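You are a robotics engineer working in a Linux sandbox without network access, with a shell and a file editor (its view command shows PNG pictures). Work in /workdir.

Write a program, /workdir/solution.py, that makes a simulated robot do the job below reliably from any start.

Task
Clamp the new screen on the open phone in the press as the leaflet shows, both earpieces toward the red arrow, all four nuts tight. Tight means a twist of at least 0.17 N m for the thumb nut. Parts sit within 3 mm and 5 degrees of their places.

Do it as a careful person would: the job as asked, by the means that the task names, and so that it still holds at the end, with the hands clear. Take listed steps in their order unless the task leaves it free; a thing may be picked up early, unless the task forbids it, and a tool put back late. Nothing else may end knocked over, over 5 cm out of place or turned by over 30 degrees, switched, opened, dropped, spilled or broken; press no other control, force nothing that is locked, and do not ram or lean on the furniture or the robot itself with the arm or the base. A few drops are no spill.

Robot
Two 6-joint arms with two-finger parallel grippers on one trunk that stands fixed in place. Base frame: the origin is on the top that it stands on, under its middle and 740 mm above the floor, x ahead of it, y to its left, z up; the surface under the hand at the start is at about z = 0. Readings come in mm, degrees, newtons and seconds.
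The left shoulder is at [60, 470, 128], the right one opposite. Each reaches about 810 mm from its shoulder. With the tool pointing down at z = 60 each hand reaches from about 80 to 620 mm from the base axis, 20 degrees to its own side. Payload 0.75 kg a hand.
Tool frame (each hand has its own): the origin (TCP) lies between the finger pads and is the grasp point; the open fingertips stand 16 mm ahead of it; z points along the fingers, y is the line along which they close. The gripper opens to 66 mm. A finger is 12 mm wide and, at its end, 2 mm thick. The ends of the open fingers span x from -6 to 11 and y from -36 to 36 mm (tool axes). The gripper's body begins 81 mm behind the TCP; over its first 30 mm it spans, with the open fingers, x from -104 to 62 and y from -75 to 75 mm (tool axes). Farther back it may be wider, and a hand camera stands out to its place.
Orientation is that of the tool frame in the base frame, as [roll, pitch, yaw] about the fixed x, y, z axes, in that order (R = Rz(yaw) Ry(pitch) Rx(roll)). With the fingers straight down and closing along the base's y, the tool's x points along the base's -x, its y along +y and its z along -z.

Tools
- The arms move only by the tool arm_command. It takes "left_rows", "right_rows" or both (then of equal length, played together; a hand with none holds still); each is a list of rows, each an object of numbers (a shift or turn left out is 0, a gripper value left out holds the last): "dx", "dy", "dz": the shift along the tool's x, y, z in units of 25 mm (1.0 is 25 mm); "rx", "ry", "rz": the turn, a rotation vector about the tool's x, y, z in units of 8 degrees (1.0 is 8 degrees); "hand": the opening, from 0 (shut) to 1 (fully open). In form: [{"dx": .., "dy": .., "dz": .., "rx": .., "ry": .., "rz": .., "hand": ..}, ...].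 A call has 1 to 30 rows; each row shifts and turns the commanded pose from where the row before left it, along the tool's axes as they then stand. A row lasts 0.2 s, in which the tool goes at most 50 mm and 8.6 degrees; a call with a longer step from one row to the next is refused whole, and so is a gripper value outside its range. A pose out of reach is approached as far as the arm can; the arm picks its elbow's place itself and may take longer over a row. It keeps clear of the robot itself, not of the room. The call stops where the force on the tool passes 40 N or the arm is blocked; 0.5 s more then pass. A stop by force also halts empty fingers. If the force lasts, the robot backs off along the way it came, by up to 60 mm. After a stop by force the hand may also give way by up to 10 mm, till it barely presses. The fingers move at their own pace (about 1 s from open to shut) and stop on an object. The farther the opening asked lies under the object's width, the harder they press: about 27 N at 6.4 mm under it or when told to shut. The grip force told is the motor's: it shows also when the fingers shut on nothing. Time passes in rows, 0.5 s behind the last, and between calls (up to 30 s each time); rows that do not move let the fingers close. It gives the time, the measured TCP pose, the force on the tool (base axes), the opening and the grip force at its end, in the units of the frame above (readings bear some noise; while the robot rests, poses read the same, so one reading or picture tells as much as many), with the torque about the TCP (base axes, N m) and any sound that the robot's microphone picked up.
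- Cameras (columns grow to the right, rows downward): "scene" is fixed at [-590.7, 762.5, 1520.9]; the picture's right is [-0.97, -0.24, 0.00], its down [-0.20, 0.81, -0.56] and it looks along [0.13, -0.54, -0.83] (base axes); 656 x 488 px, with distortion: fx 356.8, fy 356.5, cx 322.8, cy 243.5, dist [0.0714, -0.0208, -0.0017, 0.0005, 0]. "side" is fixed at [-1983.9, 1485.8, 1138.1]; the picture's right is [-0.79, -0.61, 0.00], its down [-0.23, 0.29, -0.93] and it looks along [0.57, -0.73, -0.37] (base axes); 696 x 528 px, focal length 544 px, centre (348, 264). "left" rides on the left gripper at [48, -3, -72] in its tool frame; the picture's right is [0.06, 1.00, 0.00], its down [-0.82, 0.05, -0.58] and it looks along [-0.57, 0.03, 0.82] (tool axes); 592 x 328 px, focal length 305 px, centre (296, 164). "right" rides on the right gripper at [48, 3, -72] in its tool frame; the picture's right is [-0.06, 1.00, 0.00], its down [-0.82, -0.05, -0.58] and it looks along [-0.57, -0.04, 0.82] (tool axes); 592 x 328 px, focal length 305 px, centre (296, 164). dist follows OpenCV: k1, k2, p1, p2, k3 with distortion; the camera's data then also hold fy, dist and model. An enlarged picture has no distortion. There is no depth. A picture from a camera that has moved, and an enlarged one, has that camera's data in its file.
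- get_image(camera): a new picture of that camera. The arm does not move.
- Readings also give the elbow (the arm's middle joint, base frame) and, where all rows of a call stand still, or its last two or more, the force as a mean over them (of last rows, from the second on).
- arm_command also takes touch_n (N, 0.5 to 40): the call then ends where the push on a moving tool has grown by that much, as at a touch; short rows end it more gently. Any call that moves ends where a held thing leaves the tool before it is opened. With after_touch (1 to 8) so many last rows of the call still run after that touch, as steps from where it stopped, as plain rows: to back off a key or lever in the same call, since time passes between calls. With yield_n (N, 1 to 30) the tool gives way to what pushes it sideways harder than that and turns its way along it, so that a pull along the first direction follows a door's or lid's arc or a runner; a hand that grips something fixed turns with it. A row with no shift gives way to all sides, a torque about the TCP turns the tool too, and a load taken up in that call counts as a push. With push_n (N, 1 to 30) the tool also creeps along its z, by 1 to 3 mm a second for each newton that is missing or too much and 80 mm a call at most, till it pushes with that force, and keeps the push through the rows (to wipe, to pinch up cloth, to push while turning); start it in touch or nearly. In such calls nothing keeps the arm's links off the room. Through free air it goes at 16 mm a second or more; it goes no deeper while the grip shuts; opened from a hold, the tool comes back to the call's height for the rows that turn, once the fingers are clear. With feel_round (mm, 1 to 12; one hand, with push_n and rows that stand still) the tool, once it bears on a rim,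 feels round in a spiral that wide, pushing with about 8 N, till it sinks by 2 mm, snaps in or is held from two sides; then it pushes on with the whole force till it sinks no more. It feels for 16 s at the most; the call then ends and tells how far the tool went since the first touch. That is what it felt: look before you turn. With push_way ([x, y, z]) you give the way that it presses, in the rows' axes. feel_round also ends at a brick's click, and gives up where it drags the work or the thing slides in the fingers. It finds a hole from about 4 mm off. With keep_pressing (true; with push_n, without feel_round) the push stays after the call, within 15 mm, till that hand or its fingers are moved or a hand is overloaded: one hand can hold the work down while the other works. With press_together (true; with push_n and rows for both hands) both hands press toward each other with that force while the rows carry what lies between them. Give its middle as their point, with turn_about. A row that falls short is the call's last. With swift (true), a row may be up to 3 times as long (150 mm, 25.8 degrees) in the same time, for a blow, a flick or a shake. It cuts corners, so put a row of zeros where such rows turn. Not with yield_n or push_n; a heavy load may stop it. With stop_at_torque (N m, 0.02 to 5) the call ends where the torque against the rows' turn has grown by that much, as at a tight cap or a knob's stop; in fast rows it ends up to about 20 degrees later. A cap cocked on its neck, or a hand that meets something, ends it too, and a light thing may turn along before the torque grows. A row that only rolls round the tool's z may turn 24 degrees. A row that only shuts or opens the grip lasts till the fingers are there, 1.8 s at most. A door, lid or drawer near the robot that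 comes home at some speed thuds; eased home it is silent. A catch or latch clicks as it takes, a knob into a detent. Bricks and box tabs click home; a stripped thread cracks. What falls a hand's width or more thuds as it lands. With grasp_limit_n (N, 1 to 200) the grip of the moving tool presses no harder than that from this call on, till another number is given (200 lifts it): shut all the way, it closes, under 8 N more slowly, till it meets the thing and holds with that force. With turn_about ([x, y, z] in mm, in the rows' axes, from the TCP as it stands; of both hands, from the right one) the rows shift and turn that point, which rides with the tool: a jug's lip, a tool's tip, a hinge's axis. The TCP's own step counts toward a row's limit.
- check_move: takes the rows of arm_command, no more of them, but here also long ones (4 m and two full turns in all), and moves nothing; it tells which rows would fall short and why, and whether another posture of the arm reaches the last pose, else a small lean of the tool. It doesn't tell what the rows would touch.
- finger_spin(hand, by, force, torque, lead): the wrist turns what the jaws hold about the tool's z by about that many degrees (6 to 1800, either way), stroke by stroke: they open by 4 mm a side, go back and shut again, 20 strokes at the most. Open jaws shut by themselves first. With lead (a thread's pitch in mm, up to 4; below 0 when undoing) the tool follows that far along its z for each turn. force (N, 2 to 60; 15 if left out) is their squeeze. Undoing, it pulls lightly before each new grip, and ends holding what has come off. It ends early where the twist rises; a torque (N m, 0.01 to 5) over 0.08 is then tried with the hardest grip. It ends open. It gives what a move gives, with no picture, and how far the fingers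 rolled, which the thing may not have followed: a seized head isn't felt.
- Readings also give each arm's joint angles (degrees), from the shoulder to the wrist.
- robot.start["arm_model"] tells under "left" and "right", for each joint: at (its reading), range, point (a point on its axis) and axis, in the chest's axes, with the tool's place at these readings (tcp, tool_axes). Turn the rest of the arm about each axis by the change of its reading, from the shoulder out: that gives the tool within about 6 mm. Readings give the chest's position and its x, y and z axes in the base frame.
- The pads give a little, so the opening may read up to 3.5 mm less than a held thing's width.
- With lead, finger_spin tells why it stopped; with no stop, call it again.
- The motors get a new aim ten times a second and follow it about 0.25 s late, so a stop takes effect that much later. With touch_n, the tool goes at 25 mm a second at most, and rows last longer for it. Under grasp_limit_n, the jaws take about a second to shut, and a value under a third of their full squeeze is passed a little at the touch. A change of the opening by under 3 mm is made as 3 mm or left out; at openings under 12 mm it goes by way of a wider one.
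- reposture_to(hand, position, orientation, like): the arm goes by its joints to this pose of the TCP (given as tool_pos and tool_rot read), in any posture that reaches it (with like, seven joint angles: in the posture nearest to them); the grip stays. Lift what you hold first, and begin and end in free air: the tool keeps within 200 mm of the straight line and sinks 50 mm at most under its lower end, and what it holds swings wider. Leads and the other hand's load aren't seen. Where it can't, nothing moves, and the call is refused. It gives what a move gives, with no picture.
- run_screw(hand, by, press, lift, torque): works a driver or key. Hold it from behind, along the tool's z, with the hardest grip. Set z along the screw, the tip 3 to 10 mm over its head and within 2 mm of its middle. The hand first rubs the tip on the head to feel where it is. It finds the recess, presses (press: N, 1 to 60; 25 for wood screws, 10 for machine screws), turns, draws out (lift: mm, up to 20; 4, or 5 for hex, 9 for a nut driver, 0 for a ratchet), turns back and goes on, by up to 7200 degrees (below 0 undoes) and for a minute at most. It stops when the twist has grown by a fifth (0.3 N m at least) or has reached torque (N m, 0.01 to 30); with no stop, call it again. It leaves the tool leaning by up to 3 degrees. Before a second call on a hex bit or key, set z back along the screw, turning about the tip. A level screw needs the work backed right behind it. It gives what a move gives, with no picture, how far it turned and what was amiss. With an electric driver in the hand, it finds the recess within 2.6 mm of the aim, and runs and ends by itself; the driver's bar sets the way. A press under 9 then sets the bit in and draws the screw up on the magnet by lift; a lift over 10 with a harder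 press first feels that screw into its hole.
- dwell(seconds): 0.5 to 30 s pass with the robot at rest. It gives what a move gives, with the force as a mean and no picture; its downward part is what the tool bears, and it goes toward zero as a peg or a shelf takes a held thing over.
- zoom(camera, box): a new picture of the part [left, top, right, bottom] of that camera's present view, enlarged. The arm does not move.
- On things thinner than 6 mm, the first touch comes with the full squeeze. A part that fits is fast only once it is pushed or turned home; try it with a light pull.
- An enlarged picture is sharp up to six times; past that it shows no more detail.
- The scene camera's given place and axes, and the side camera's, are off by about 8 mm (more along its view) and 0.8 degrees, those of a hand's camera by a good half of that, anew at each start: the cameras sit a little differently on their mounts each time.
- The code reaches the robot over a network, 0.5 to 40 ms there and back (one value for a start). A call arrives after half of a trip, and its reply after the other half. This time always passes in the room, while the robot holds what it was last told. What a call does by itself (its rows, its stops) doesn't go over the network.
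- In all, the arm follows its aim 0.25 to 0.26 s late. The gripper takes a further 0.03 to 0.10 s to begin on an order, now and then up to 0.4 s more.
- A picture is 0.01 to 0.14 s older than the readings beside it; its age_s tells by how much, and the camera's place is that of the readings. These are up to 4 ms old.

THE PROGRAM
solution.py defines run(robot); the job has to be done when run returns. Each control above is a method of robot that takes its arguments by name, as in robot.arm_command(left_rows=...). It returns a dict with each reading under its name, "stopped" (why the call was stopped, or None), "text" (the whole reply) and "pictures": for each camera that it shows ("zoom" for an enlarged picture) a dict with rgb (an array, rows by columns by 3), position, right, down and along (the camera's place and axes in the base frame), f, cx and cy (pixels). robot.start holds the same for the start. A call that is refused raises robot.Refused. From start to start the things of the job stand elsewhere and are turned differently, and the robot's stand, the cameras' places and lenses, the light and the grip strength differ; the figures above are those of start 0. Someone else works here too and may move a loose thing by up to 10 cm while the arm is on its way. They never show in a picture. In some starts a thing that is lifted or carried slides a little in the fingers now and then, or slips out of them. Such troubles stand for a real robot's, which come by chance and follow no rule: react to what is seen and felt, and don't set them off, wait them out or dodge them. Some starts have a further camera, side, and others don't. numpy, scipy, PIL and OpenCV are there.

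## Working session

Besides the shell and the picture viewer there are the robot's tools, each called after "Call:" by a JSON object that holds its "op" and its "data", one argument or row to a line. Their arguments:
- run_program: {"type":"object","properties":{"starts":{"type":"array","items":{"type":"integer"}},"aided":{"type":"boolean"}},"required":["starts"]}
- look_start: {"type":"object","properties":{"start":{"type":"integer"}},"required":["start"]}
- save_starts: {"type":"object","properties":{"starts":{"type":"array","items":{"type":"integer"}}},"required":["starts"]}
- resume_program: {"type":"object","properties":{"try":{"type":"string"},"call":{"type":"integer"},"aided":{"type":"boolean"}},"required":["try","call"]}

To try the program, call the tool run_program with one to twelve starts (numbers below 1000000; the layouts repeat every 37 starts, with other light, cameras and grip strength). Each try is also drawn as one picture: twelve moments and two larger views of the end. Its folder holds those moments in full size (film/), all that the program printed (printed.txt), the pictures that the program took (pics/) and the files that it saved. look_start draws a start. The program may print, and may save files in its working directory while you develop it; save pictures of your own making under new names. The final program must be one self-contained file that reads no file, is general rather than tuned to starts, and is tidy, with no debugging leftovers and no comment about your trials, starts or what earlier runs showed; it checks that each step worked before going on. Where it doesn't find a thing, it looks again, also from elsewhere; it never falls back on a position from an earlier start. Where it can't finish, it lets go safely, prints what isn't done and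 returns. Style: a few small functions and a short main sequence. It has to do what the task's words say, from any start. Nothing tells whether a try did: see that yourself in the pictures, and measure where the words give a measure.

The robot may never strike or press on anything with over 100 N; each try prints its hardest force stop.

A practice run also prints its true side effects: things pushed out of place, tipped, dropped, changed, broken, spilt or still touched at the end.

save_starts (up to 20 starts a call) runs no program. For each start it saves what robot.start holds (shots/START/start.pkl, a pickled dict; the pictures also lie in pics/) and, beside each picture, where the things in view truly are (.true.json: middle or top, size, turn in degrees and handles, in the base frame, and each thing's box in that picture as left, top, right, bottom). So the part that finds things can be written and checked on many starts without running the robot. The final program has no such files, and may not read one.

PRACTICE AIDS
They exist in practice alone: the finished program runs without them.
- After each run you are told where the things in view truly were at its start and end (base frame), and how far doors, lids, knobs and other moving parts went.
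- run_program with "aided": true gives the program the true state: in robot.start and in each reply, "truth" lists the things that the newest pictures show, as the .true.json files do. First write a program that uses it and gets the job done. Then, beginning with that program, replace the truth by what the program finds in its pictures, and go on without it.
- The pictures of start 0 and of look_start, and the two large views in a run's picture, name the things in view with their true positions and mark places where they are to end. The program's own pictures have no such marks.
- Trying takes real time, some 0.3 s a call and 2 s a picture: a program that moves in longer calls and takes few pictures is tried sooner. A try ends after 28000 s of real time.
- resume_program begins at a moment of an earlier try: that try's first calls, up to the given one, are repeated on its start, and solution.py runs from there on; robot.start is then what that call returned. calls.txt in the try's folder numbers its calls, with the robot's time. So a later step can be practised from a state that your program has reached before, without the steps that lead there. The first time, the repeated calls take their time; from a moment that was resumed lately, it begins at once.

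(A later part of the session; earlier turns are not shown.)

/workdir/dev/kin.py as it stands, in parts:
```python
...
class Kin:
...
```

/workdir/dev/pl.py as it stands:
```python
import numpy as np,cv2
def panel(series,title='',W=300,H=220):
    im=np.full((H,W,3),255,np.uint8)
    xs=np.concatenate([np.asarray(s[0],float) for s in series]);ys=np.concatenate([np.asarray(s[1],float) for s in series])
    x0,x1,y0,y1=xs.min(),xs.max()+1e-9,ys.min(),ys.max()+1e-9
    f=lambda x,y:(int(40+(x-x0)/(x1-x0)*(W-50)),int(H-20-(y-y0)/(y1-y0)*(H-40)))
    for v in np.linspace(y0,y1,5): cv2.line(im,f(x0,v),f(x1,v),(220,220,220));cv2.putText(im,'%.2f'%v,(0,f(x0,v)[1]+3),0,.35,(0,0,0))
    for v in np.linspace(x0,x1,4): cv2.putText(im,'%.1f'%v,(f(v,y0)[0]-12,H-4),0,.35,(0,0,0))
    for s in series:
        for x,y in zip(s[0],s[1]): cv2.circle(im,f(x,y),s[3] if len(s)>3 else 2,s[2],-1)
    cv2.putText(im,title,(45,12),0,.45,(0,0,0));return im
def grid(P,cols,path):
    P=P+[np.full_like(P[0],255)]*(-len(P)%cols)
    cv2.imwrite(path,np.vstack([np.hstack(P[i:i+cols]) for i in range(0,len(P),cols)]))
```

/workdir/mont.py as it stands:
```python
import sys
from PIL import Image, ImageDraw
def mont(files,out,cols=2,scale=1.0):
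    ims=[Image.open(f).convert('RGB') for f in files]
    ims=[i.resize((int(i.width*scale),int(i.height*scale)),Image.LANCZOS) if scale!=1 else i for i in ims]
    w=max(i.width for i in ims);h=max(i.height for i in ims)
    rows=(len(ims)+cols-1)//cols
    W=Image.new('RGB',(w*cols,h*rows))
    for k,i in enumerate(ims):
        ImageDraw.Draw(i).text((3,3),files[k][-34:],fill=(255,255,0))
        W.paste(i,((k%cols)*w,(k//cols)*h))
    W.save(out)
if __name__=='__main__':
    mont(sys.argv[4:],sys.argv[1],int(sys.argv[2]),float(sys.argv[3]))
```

View /workdir/pics/fr.png

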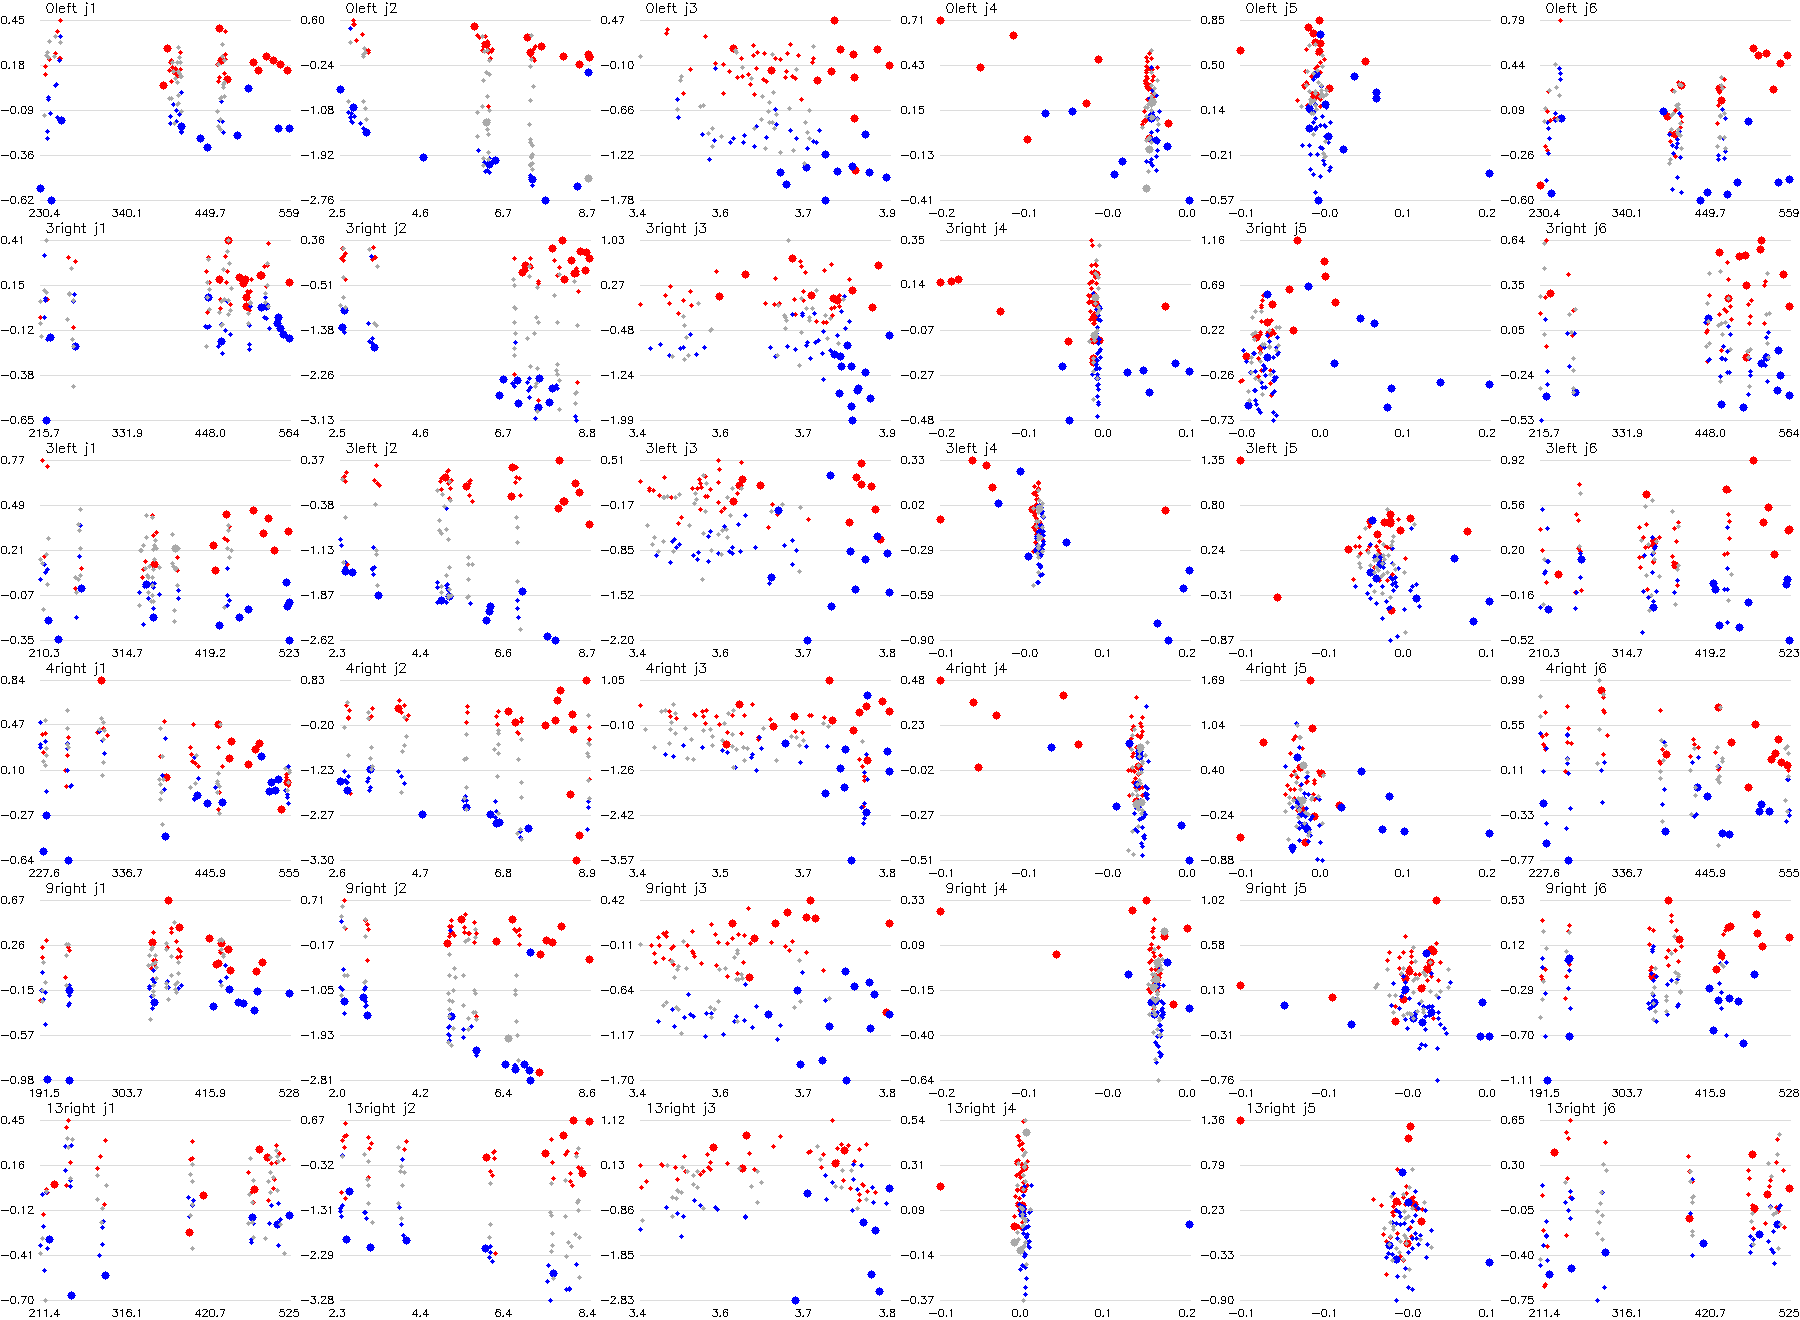

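```bash
cd /workdir; cat > dev/a10.py <<'E'
import sys,pickle;sys.path.insert(0,'dev')
from kin import *
from pl import *
np.set_printoptions(precision=2,suppress=True,linewidth=200)
c=0;PP=[]
cols=[(0,0,255),(255,0,0),(0,150,0),(0,150,255),(200,0,200),(150,150,0),(0,0,0)]
for s,h in ((0,'left'),(3,'right'),(3,'left'),(17,'right'),(17,'left')):
    M,L,P,T=pickle.load(open(f'runs/009_start{s}/log.pkl','rb'))
    K=Kin(M[h],np.array([0,0,128.]))
    D=[l for l in L if l[0]==h and l[1]=='small']
    # refine q with the tool pose
    for j in range(6):
        S=[]
        for k in range(7):
            d=D[k*12:k*12+12]
            S.append(([l[5][j]-l[2][j] for l in d],[l[5][j]-l[4][j] for l in d],cols[k],3))
        PP.append(panel(S,f'{s}{h} j{j+1}'))
grid(PP,6,'pics/fr.png')
E
python3 dev/a10.py 2>&1 | tail -3
```

```text
(no output)
```

View /workdir/pics/fr.png

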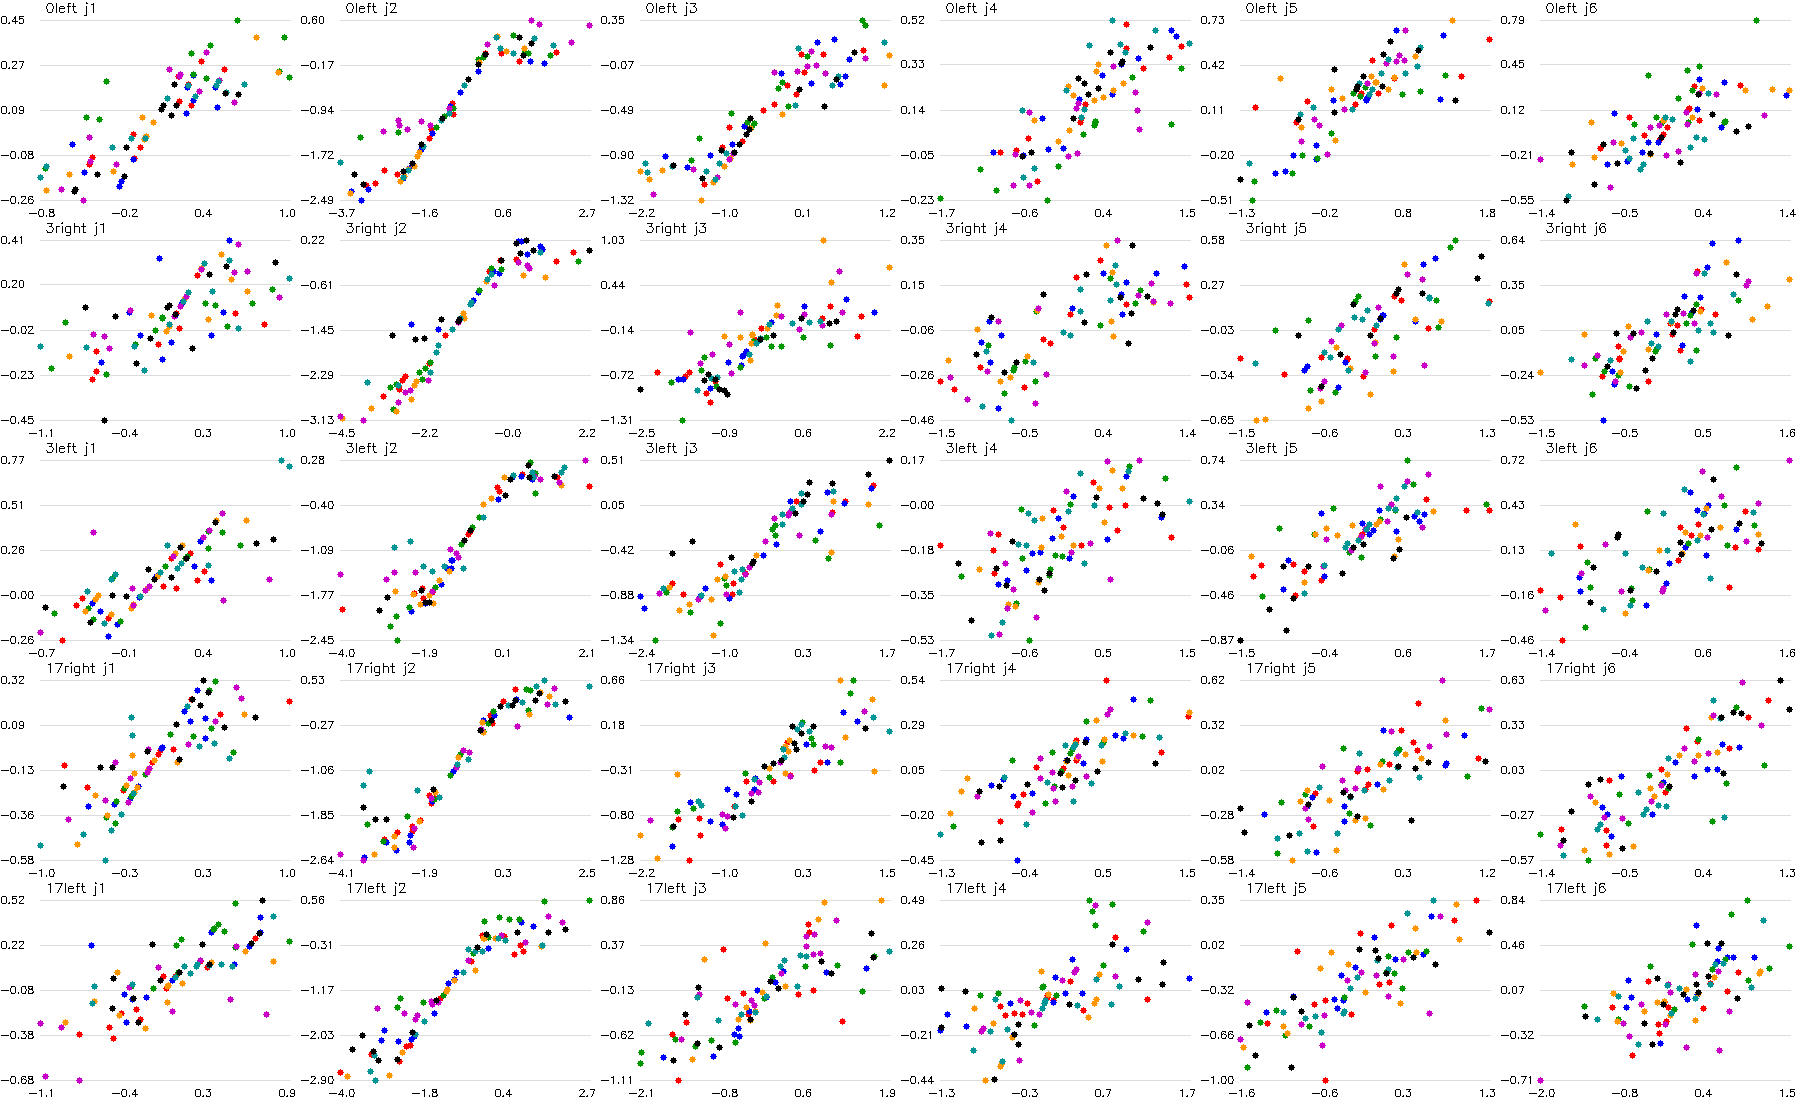

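```bash
cd /workdir; ls runs/002_start0/pics runs/003_start0/pics runs/004_start1/pics | grep png | tr '\n' ' '; python mont.py pics/m.png 3 1 runs/009_start17/pics/00[57]_right.png runs/009_start17/pics/01*_right.png runs/009_start17/pics/15*_left.png | tail -1
```

```text
000_left.png 000_right.png 000_scene.png 000_side.png 001_zoom.png 002_zoom.png 003_zoom.png 004_zoom.png 005_zoom.png 006_zoom.png 007_zoom.png 000_left.png 000_right.png 000_scene.png 000_side.png 001_zoom.png 002_zoom.png 003_zoom.png 004_zoom.png 005_zoom.png 006_zoom.png 007_zoom.png 008_zoom.png 009_zoom.png 000_left.png 000_right.png 000_scene.png 000_side.png 003_right.png 044_right.png 047_right.png 049_right.png 053_left.png 055_left.png 
```

View /workdir/pics/m.png

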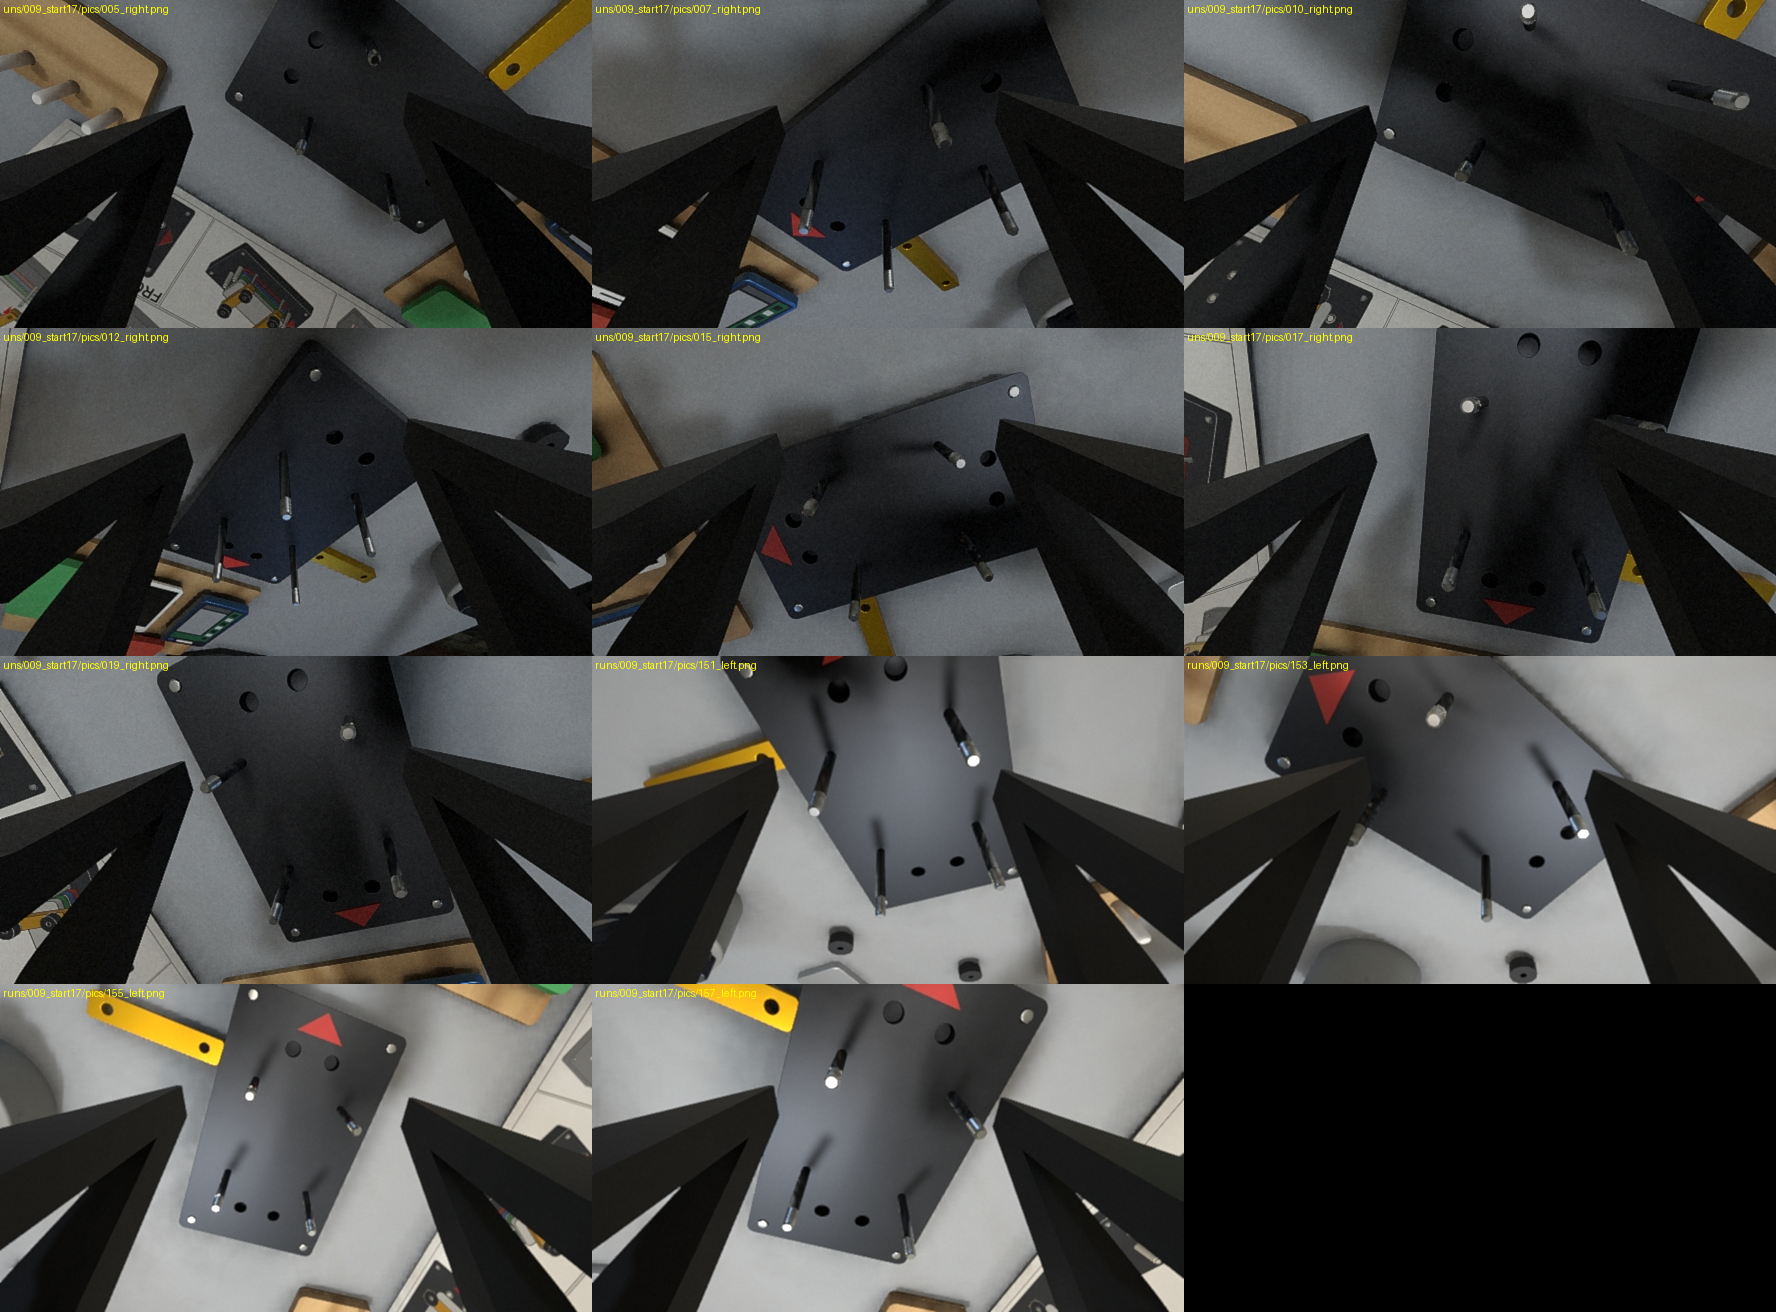

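```bash
cd /workdir; python mont.py pics/m.png 3 1 runs/004_start1/pics/0[04-5]*_{right,left}.png  shots/{0,3,7,13}/pics/000_right.png 2>&1| tail -1; python mont.py pics/m2.png 3 0.9 runs/003_start0/pics/00[1-9]_zoom.png | tail -1
```

```text
(no output)
```

View /workdir/pics/m.png

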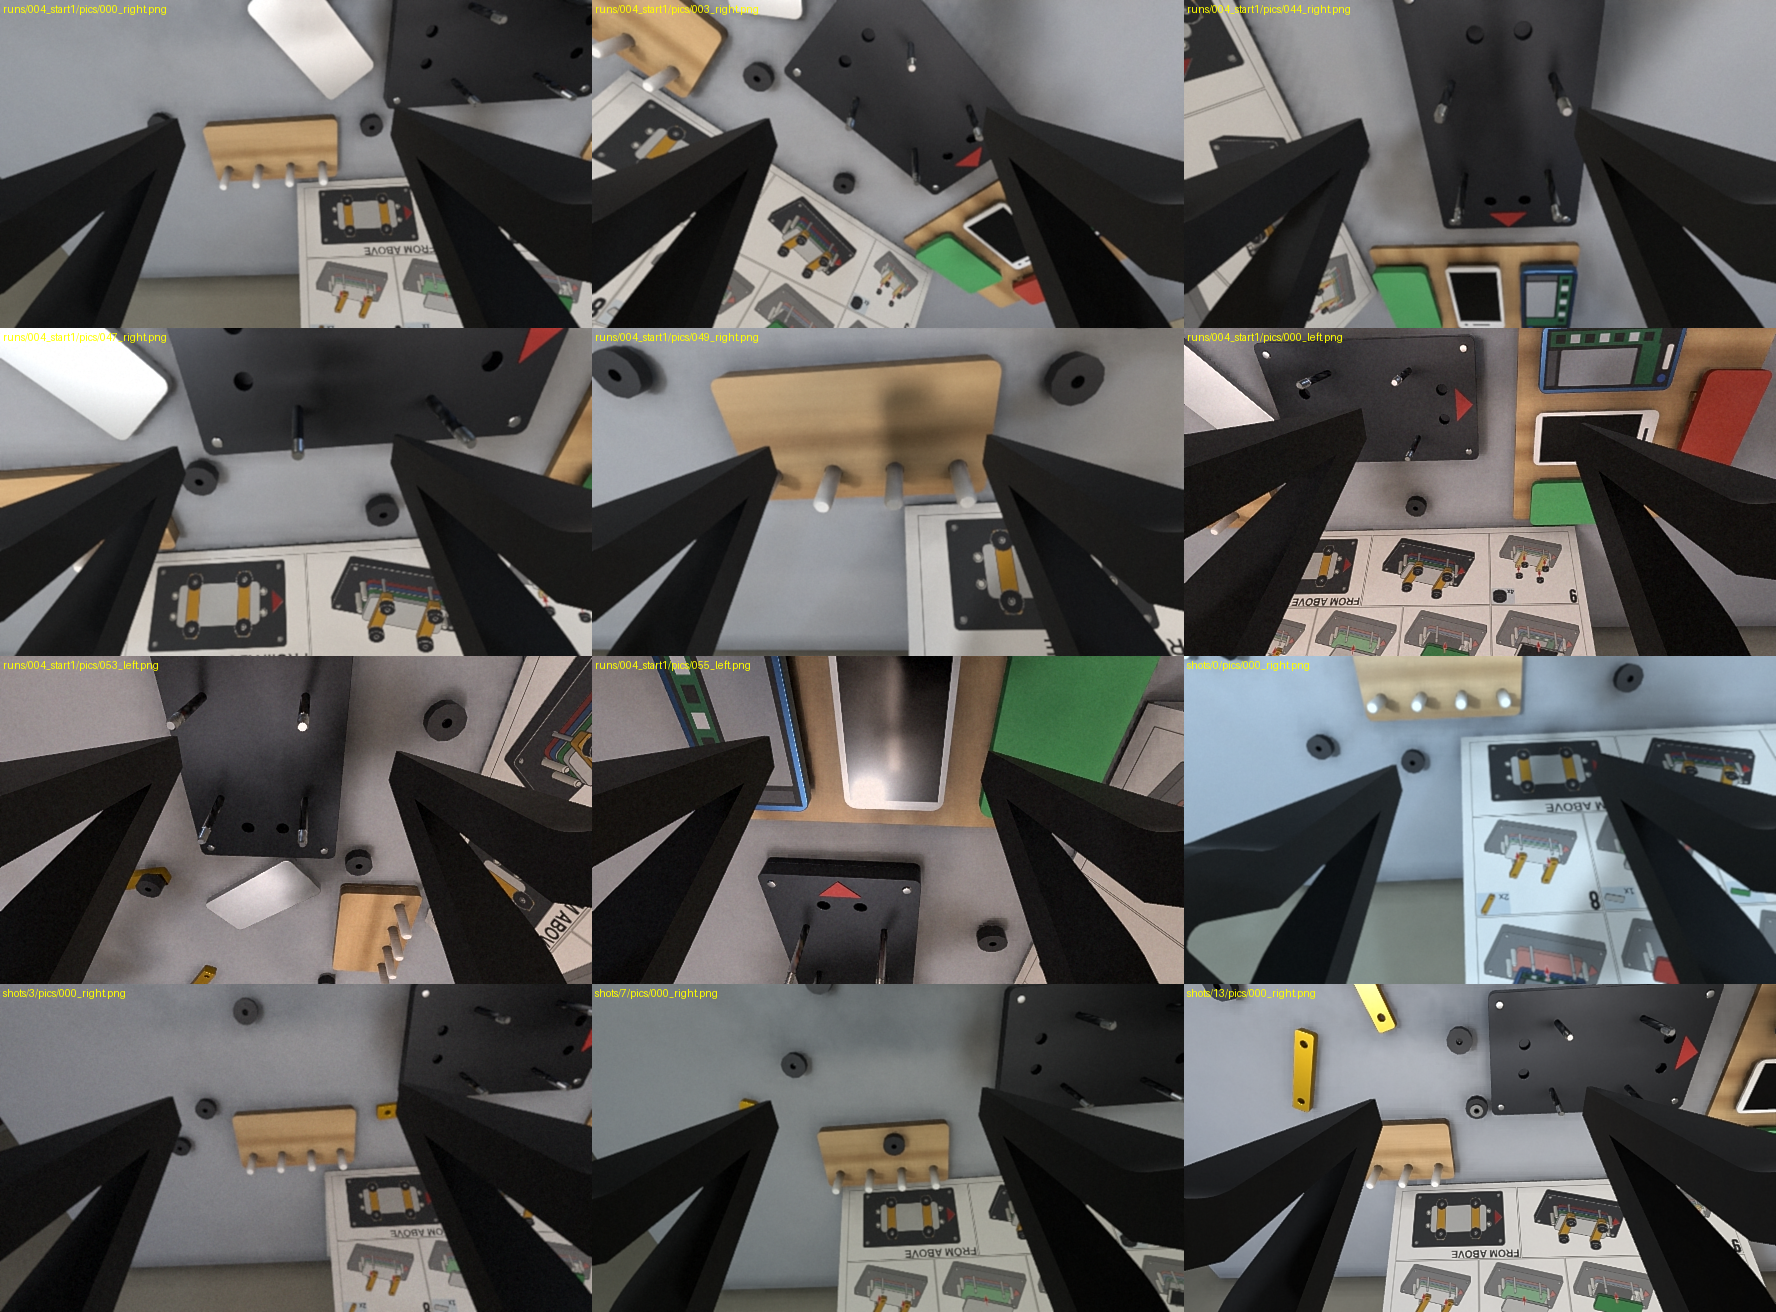

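View /workdir/pics/m2.png

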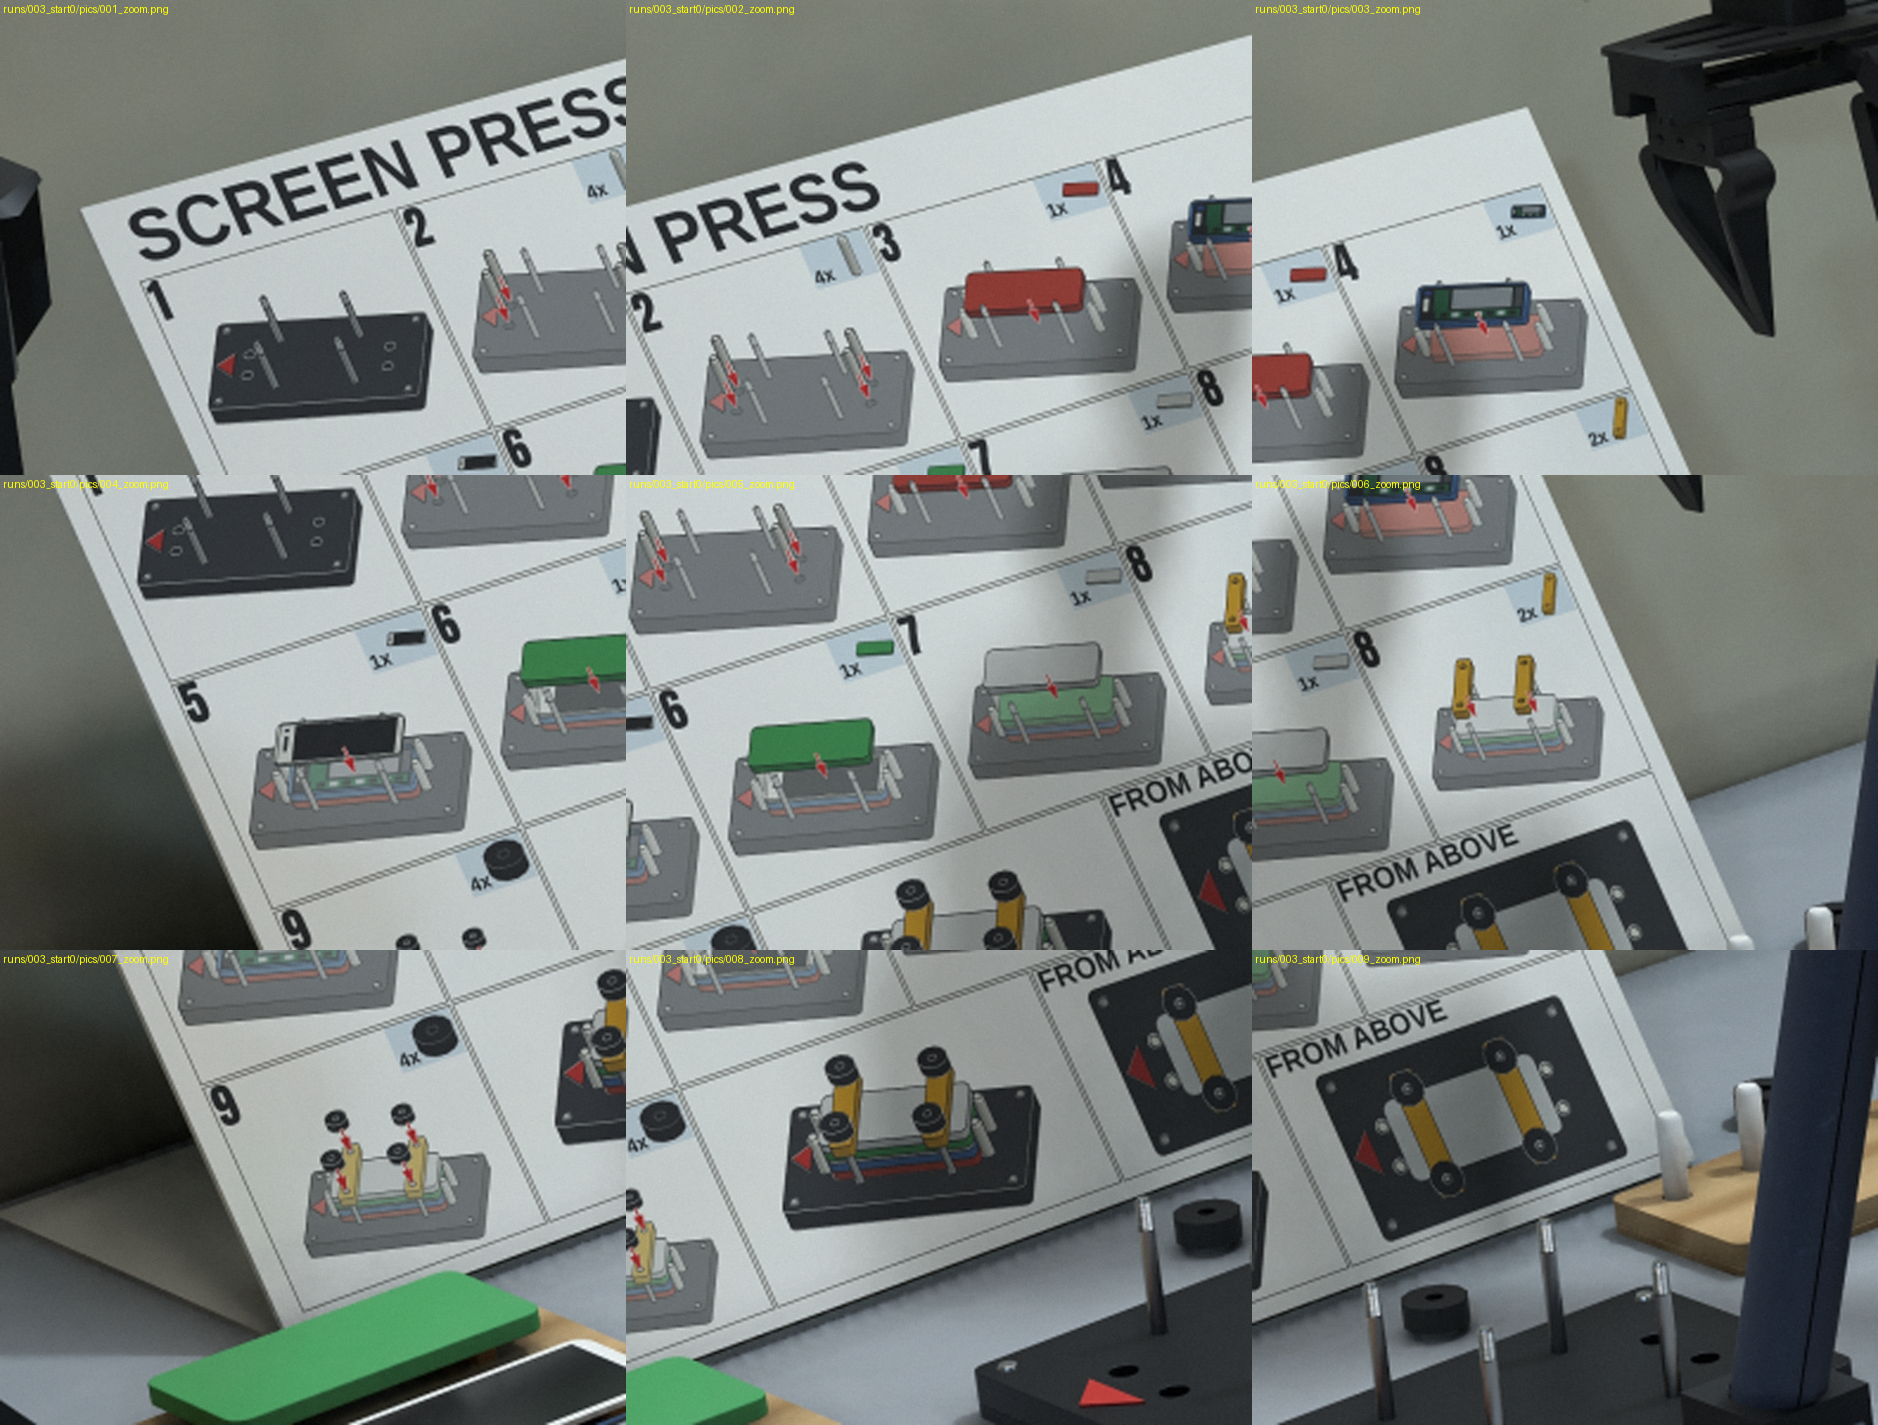

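```bash
cd /workdir; for r in 006_start0 007_start6 008_start6; do echo == $r; sed -n '/^def run/,$p' runs/$r/solution.py; ls runs/$r; done; head -70 runs/008_start6/printed.txt | cut -c1-200
```

```text
== 006_start0
def run(robot):
    x=X(robot); h='right'
    K=Kin(robot.start['arm_model'][h],np.array([0,0,128.]))
    P=np.array([300,-120,150.]);R=down(60)
    r=robot.reposture_to(hand=h,position=list(P),orientation=list(Rot.from_matrix(R).as_euler('xyz',degrees=True)))
    print(r['text']);x.last=r;x.cmd[h]=(P,R)
    q0=K.ik(P,R,np.array(r[h+'_joint angles'])[K.idx]);print(q0)
    L=[]
    def go(d,n=1,tag=''):
        p,R=K.fk(q0+d);rows=x.rows(h,p,R)
        if n>1: rows=[{k:v/n for k,v in rows[0].items()}]*n if len(rows)==1 else rows
        x.last=robot.arm_command(right_rows=rows);x.cmd[h]=(p,R)
        rep(d,tag)
    def rep(d,tag=''):
        q=np.array(x.last[h+'_joint angles'])[K.idx]
        print(tag,'cmd',np.round(d*np.ones(6),2)[1],'q',(q-q0).round(2),'e',(q0+d-q).round(2),'p',x.last[h+'_tool_pos'],'F',x.last[h+'_contact_force'],x.last[h+'_ft_torque'],x.last['stopped'] or '')
    S=np.array([1,1,-1,1,1,1.])
    go(-3*S);go(0*S)
    for t in (2,5):
        x.last=robot.dwell(seconds=t);rep(0*S,'dwell')
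    for i in range(1,11):go(i*.04*S)
    for i in range(1,16):go((.4-i*.2)*S)
    for t in (2,5):
        x.last=robot.dwell(seconds=t);rep(-2.6*S,'dwell')
    for i in range(1,6):go((-2.6-i*.04)*S)
    go(0*S,1,'fast');go(-3*S,1,'fast');go(0*S,6,'slow');go(-3*S,6,'slow');go(-4*S,1,'fast');go(-4.5*S,1,'fast')
calls.txt
film
film.png
out.txt
pics
printed.txt
solution.py
== 007_start6
def run(robot):
    x=X(robot); sc=robot.start['pictures']['scene']
    def zoom(P,w):
        R=np.array([sc['right'],sc['down'],sc['along']])
        uv=cv2.projectPoints(np.array([P],float),cv2.Rodrigues(R)[0],-R@sc['position'],np.array([[sc['f'],0,sc['cx']],[0,sc['fy'],sc['cy']],[0,0,1]]),np.array(sc['dist']))[0].ravel()
        b=[uv[0]-w,uv[1]-w*.744,uv[0]+w,uv[1]+w*.744]
        return robot.zoom(camera='scene',box=[int(v) for v in b])
    x.move('right',[250,-400,250],down(0))
    x.move('left',[200,300,250],down(0))
    zoom([215,-55,45],55); zoom([348,-280,25],55); zoom([258,230,15],130)
    d=sc['position']-[230,200,0]; a=np.degrees(np.arctan2(d[1],d[0]))
    for yaw,t,hand in ((a-90,0,1),(a-180,0,1),(a-180,0,0.15)):
        x.move('left',[230,200,230],down(yaw,t),hand=hand,pad=4)
        p,R=x.pose('left');print(p,R)
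        zoom(p+[0,0,50],150);zoom(p+[0,0,20],70)
        x.pic('left')
calls.txt
film
film.png
out.txt
pics
printed.txt
solution.py
== 008_start6
def run(robot):
    x=X(robot); sc=robot.start['pictures']['scene']
    def zoom(P,w):
        R=np.array([sc['right'],sc['down'],sc['along']])
        uv=cv2.projectPoints(np.array([P],float),cv2.Rodrigues(R)[0],-R@sc['position'],np.array([[sc['f'],0,sc['cx']],[0,sc['fy'],sc['cy']],[0,0,1]]),np.array(sc['dist']))[0].ravel()
        uv=np.clip(uv,[w+1,w*.744+1],[655-w,487-w*.744]);b=[uv[0]-w,uv[1]-w*.744,uv[0]+w,uv[1]+w*.744]
        return robot.zoom(camera='scene',box=[int(v) for v in b])
    x.move('right',[250,-400,250],down(0))
    x.move('left',[200,300,250],down(0))
    zoom([363,-45,8],20);zoom([258,230,15],130);zoom([248,-17,60],14)
    d=sc['position']-[230,200,0]; a=np.degrees(np.arctan2(d[1],d[0]))
    for yaw,t,hand in ((a-90,0,1),(a-180,0,1),(a-180,0,0.15)):
        x.move('left',[230,200,230],down(yaw,t),hand=hand,pad=4)
        p,R=x.pose('left');print(p,R)
        zoom(p+[0,0,50],150);zoom(p+[0,0,20],70)
        x.pic('left')
calls.txt
film
film.png
out.txt
pics
printed.txt
solution.py
```

```bash
cd /workdir; sed -n '22,70p' runs/006_start0/out.txt | cut -c1-190
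```

```text
 cmd 0.0 q [-0.17  0.17  0.89 -0.29 -0.21 -0.22] e [ 0.17 -0.17 -0.89  0.29  0.21  0.22] p [300.2, -123.9, 144.4] F [-9.7, -15.2, -5.6] [0.24, -0.29, 0.08] 
dwell cmd 0.0 q [-0.17  0.17  0.69 -0.19 -0.11 -0.12] e [ 0.17 -0.17 -0.69  0.19  0.11  0.12] p [299.6, -123.2, 144.9] F [-8.0, -12.1, -4.0] [0.26, -0.25, 0.08] 
dwell cmd 0.0 q [-0.07  0.27  0.49 -0.19 -0.11 -0.12] e [ 0.07 -0.27 -0.49  0.19  0.11  0.12] p [300.1, -122.6, 145.2] F [-4.7, -7.9, -2.4] [0.19, -0.18, 0.08] 
 cmd 0.04 q [-0.07  0.27  0.49 -0.19 -0.01 -0.12] e [ 0.11 -0.23 -0.53  0.23  0.05  0.16] p [300.1, -122.6, 145.2] F [-4.7, -8.2, -0.7] [0.15, -0.19, 0.02] 
 cmd 0.08 q [ 0.03  0.37  0.49 -0.19 -0.01  0.08] e [ 0.05 -0.29 -0.57  0.27  0.09 -0.  ] p [299.5, -122.0, 145.1] F [-4.2, -6.9, -0.1] [0.02, -0.08, 0.03] 
 cmd 0.12 q [ 0.03  0.37  0.49 -0.19 -0.01  0.08] e [ 0.09 -0.25 -0.61  0.31  0.13  0.04] p [299.5, -121.9, 145.1] F [-4.1, -6.9, -1.2] [0.04, -0.11, 0.03] 
 cmd 0.16 q [ 0.13  0.37  0.49 -0.19 -0.01  0.18] e [ 0.03 -0.21 -0.65  0.35  0.17 -0.02] p [298.6, -121.3, 145.1] F [-4.3, -6.3, 0.1] [0.03, -0.08, 0.06] 
 cmd 0.2 q [ 0.13  0.37  0.49 -0.19 -0.01  0.18] e [ 0.07 -0.17 -0.69  0.39  0.21  0.02] p [298.5, -121.2, 145.0] F [-4.2, -6.3, -0.5] [0.01, -0.07, 0.07] 
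 cmd 0.24 q [0.13 0.67 0.39 0.01 0.19 0.18] e [ 0.11 -0.43 -0.63  0.23  0.05  0.06] p [297.5, -121.1, 143.5] F [-9.3, -15.7, -6.0] [0.24, -0.3, 0.0] 
 cmd 0.28 q [0.13 0.67 0.29 0.01 0.29 0.18] e [ 0.15 -0.39 -0.57  0.27 -0.01  0.1 ] p [297.5, -121.0, 143.6] F [-9.4, -14.3, -4.3] [0.3, -0.31, 0.03] 
 cmd 0.32 q [0.13 0.67 0.29 0.01 0.29 0.18] e [ 0.19 -0.35 -0.61  0.31  0.03  0.14] p [297.6, -120.9, 143.6] F [-5.7, -10.7, -1.7] [0.1, -0.15, 0.04] 
 cmd 0.36 q [0.23 0.77 0.19 0.01 0.29 0.18] e [ 0.13 -0.41 -0.55  0.35  0.07  0.18] p [297.1, -120.2, 143.2] F [-9.2, -14.9, -3.9] [0.19, -0.24, 0.04] 
 cmd 0.4 q [0.33 0.77 0.19 0.01 0.29 0.18] e [ 0.07 -0.37 -0.59  0.39  0.11  0.22] p [297.1, -120.1, 143.3] F [-6.5, -11.5, -4.3] [0.26, -0.28, 0.07] 
 cmd 0.2 q [0.33 0.77 0.19 0.01 0.39 0.18] e [-0.13 -0.57 -0.39  0.19 -0.19  0.02] p [297.1, -120.1, 143.4] F [-9.0, -12.3, -5.0] [0.31, -0.31, 0.03] 
 cmd 0.0 q [ 0.13  0.77  0.19  0.01 -0.01  0.08] e [-0.13 -0.77 -0.19 -0.01  0.01 -0.08] p [298.9, -119.7, 143.5] F [2.9, 5.8, 4.4] [-0.32, 0.21, -0.04] 
 cmd -0.2 q [-0.07  0.77  0.19 -0.19 -0.01  0.08] e [-0.13 -0.97  0.01 -0.01 -0.19 -0.28] p [300.4, -121.0, 143.6] F [0.8, 3.9, 2.0] [-0.07, 0.16, -0.06] 
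 cmd -0.4 q [-0.37  0.77  0.19 -0.19 -0.01 -0.22] e [-0.03 -1.17  0.21 -0.21 -0.39 -0.18] p [302.2, -122.5, 143.2] F [2.1, 2.5, 3.4] [-0.14, 0.2, -0.03] 
 cmd -0.6 q [-0.47  0.77  0.49 -0.69 -0.31 -0.32] e [-0.13 -1.37  0.11  0.09 -0.29 -0.28] p [304.1, -124.0, 142.1] F [6.7, 11.6, 5.4] [-0.29, 0.25, -0.05] 
 cmd -0.8 q [-0.67  0.77  0.79 -0.79 -0.61 -0.62] e [-0.13 -1.57  0.01 -0.01 -0.19 -0.18] p [305.6, -125.6, 140.4] F [8.3, 13.1, 4.4] [-0.27, 0.26, -0.04] 
 cmd -1.0 q [-0.87  0.77  0.89 -0.89 -0.81 -0.72] e [-0.13 -1.77  0.11 -0.11 -0.19 -0.28] p [307.2, -126.3, 139.8] F [8.0, 12.4, 3.6] [-0.29, 0.29, -0.05] 
 cmd -1.2 q [-1.17  0.67  0.89 -0.89 -0.81 -0.92] e [-0.03 -1.87  0.31 -0.31 -0.39 -0.28] p [308.6, -127.5, 139.8] F [6.4, 10.3, 2.1] [-0.09, 0.16, -0.1] 
 cmd -1.4 q [-1.17  0.67  1.29 -1.39 -1.11 -1.32] e [-0.23 -2.07  0.11 -0.01 -0.29 -0.08] p [309.9, -129.4, 137.9] F [9.7, 16.9, 2.9] [-0.29, 0.33, -0.07] 
 cmd -1.6 q [-1.47  0.67  1.59 -1.49 -1.51 -1.52] e [-0.13 -2.27  0.01 -0.11 -0.09 -0.08] p [311.6, -130.7, 137.0] F [11.3, 17.8, 2.7] [-0.27, 0.31, -0.07] 
 cmd -1.8 q [-1.67  0.57  1.69 -1.49 -1.51 -1.72] e [-0.13 -2.37  0.11 -0.31 -0.29 -0.08] p [313.0, -132.2, 137.1] F [9.8, 14.6, 0.4] [-0.05, 0.14, -0.08] 
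 cmd -2.0 q [-1.97  0.17  1.99 -1.89 -2.01 -1.82] e [-0.03 -2.17  0.01 -0.11  0.01 -0.18] p [315.5, -133.9, 138.4] F [10.8, 16.6, 2.5] [-0.3, 0.28, -0.08] 
 cmd -2.2 q [-2.17  0.07  2.19 -1.89 -2.11 -2.02] e [-0.03 -2.27  0.01 -0.31 -0.09 -0.18] p [316.5, -135.2, 138.3] F [7.9, 11.9, -0.5] [0.01, 0.09, -0.06] 
 cmd -2.4 q [-2.27 -0.13  2.29 -2.29 -2.21 -2.12] e [-0.13 -2.27  0.11 -0.11 -0.19 -0.28] p [318.3, -137.1, 139.1] F [10.2, 16.6, 2.5] [-0.26, 0.19, -0.05] 
 cmd -2.6 q [-2.67 -0.23  2.49 -2.29 -2.31 -2.42] e [ 0.07 -2.37  0.11 -0.31 -0.29 -0.18] p [320.1, -138.6, 139.4] F [8.0, 12.4, -1.1] [-0.04, 0.02, -0.06] 
dwell cmd -2.6 q [-2.67 -0.33  2.49 -2.29 -2.31 -2.42] e [ 0.07 -2.27  0.11 -0.31 -0.29 -0.18] p [320.1, -138.9, 139.7] F [7.2, 9.3, -1.2] [0.0, -0.01, -0.05] 
dwell cmd -2.6 q [-2.67 -0.53  2.59 -2.69 -2.31 -2.52] e [ 0.07 -2.07  0.01  0.09 -0.29 -0.08] p [321.0, -140.0, 140.7] F [6.7, 7.9, -1.4] [0.05, 0.08, -0.04] 
 cmd -2.64 q [-2.67 -0.53  2.59 -2.69 -2.31 -2.52] e [ 0.03 -2.11  0.05  0.05 -0.33 -0.12] p [320.9, -140.1, 140.8] F [7.2, 7.7, -1.9] [0.08, 0.04, -0.02] 
 cmd -2.68 q [-2.67 -0.53  2.59 -2.69 -2.41 -2.62] e [-0.01 -2.15  0.09  0.01 -0.27 -0.06] p [321.1, -139.8, 140.8] F [10.8, 13.9, 2.9] [-0.26, 0.27, -0.05] 
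 cmd -2.72 q [-2.67 -0.53  2.69 -2.69 -2.61 -2.62] e [-0.05 -2.19  0.03 -0.03 -0.11 -0.1 ] p [321.3, -139.6, 140.6] F [10.6, 15.0, 2.8] [-0.26, 0.29, -0.03] 
 cmd -2.76 q [-2.67 -0.63  2.69 -2.69 -2.61 -2.62] e [-0.09 -2.13  0.07 -0.07 -0.15 -0.14] p [321.2, -139.7, 140.6] F [11.4, 14.2, 2.8] [-0.22, 0.28, -0.01] 
 cmd -2.8 q [-2.67 -0.63  2.79 -2.69 -2.61 -2.62] e [-0.13 -2.17  0.01 -0.11 -0.19 -0.18] p [321.3, -139.9, 140.6] F [9.1, 13.9, 0.3] [-0.08, 0.14, 0.0] 
fast cmd 0.0 q [-0.17  0.27  0.69 -0.29 -0.11 -0.22] e [ 0.17 -0.27 -0.69  0.29  0.11  0.22] p [300.5, -123.4, 144.6] F [-9.4, -14.2, -5.4] [0.22, -0.29, 0.07] 
fast cmd -3.0 q [-2.77 -0.53  2.49 -2.69 -2.51 -2.82] e [-0.23 -2.47  0.51 -0.31 -0.49 -0.18] p [322.3, -139.7, 141.2] F [11.9, 16.2, 2.7] [-0.23, 0.33, -0.09] 
slow cmd 0.0 q [ 0.03  0.17  0.69 -0.39 -0.11 -0.12] e [-0.03 -0.17 -0.69  0.39  0.11  0.12] p [299.4, -122.7, 145.3] F [-9.0, -16.2, -6.3] [0.25, -0.33, 0.04] 
slow cmd -3.0 q [-2.87 -0.93  2.89 -2.89 -2.71 -2.82] e [-0.13 -2.07  0.11 -0.11 -0.29 -0.18] p [322.3, -141.6, 142.5] F [10.8, 16.8, 2.9] [-0.27, 0.28, -0.1] 
fast cmd -4.0 q [-3.77 -1.83  3.69 -3.79 -3.41 -4.02] e [-0.23 -2.17  0.31 -0.21 -0.59  0.02] p [329.2, -148.8, 145.0] F [11.4, 16.5, 3.0] [-0.25, 0.29, -0.08] 
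fast cmd -4.5 q [-4.37 -2.23  4.09 -4.29 -3.91 -4.42] e [-0.13 -2.27  0.41 -0.21 -0.59 -0.08] p [333.9, -152.7, 146.0] F [11.0, 15.4, 3.0] [-0.27, 0.31, -0.05] 
```

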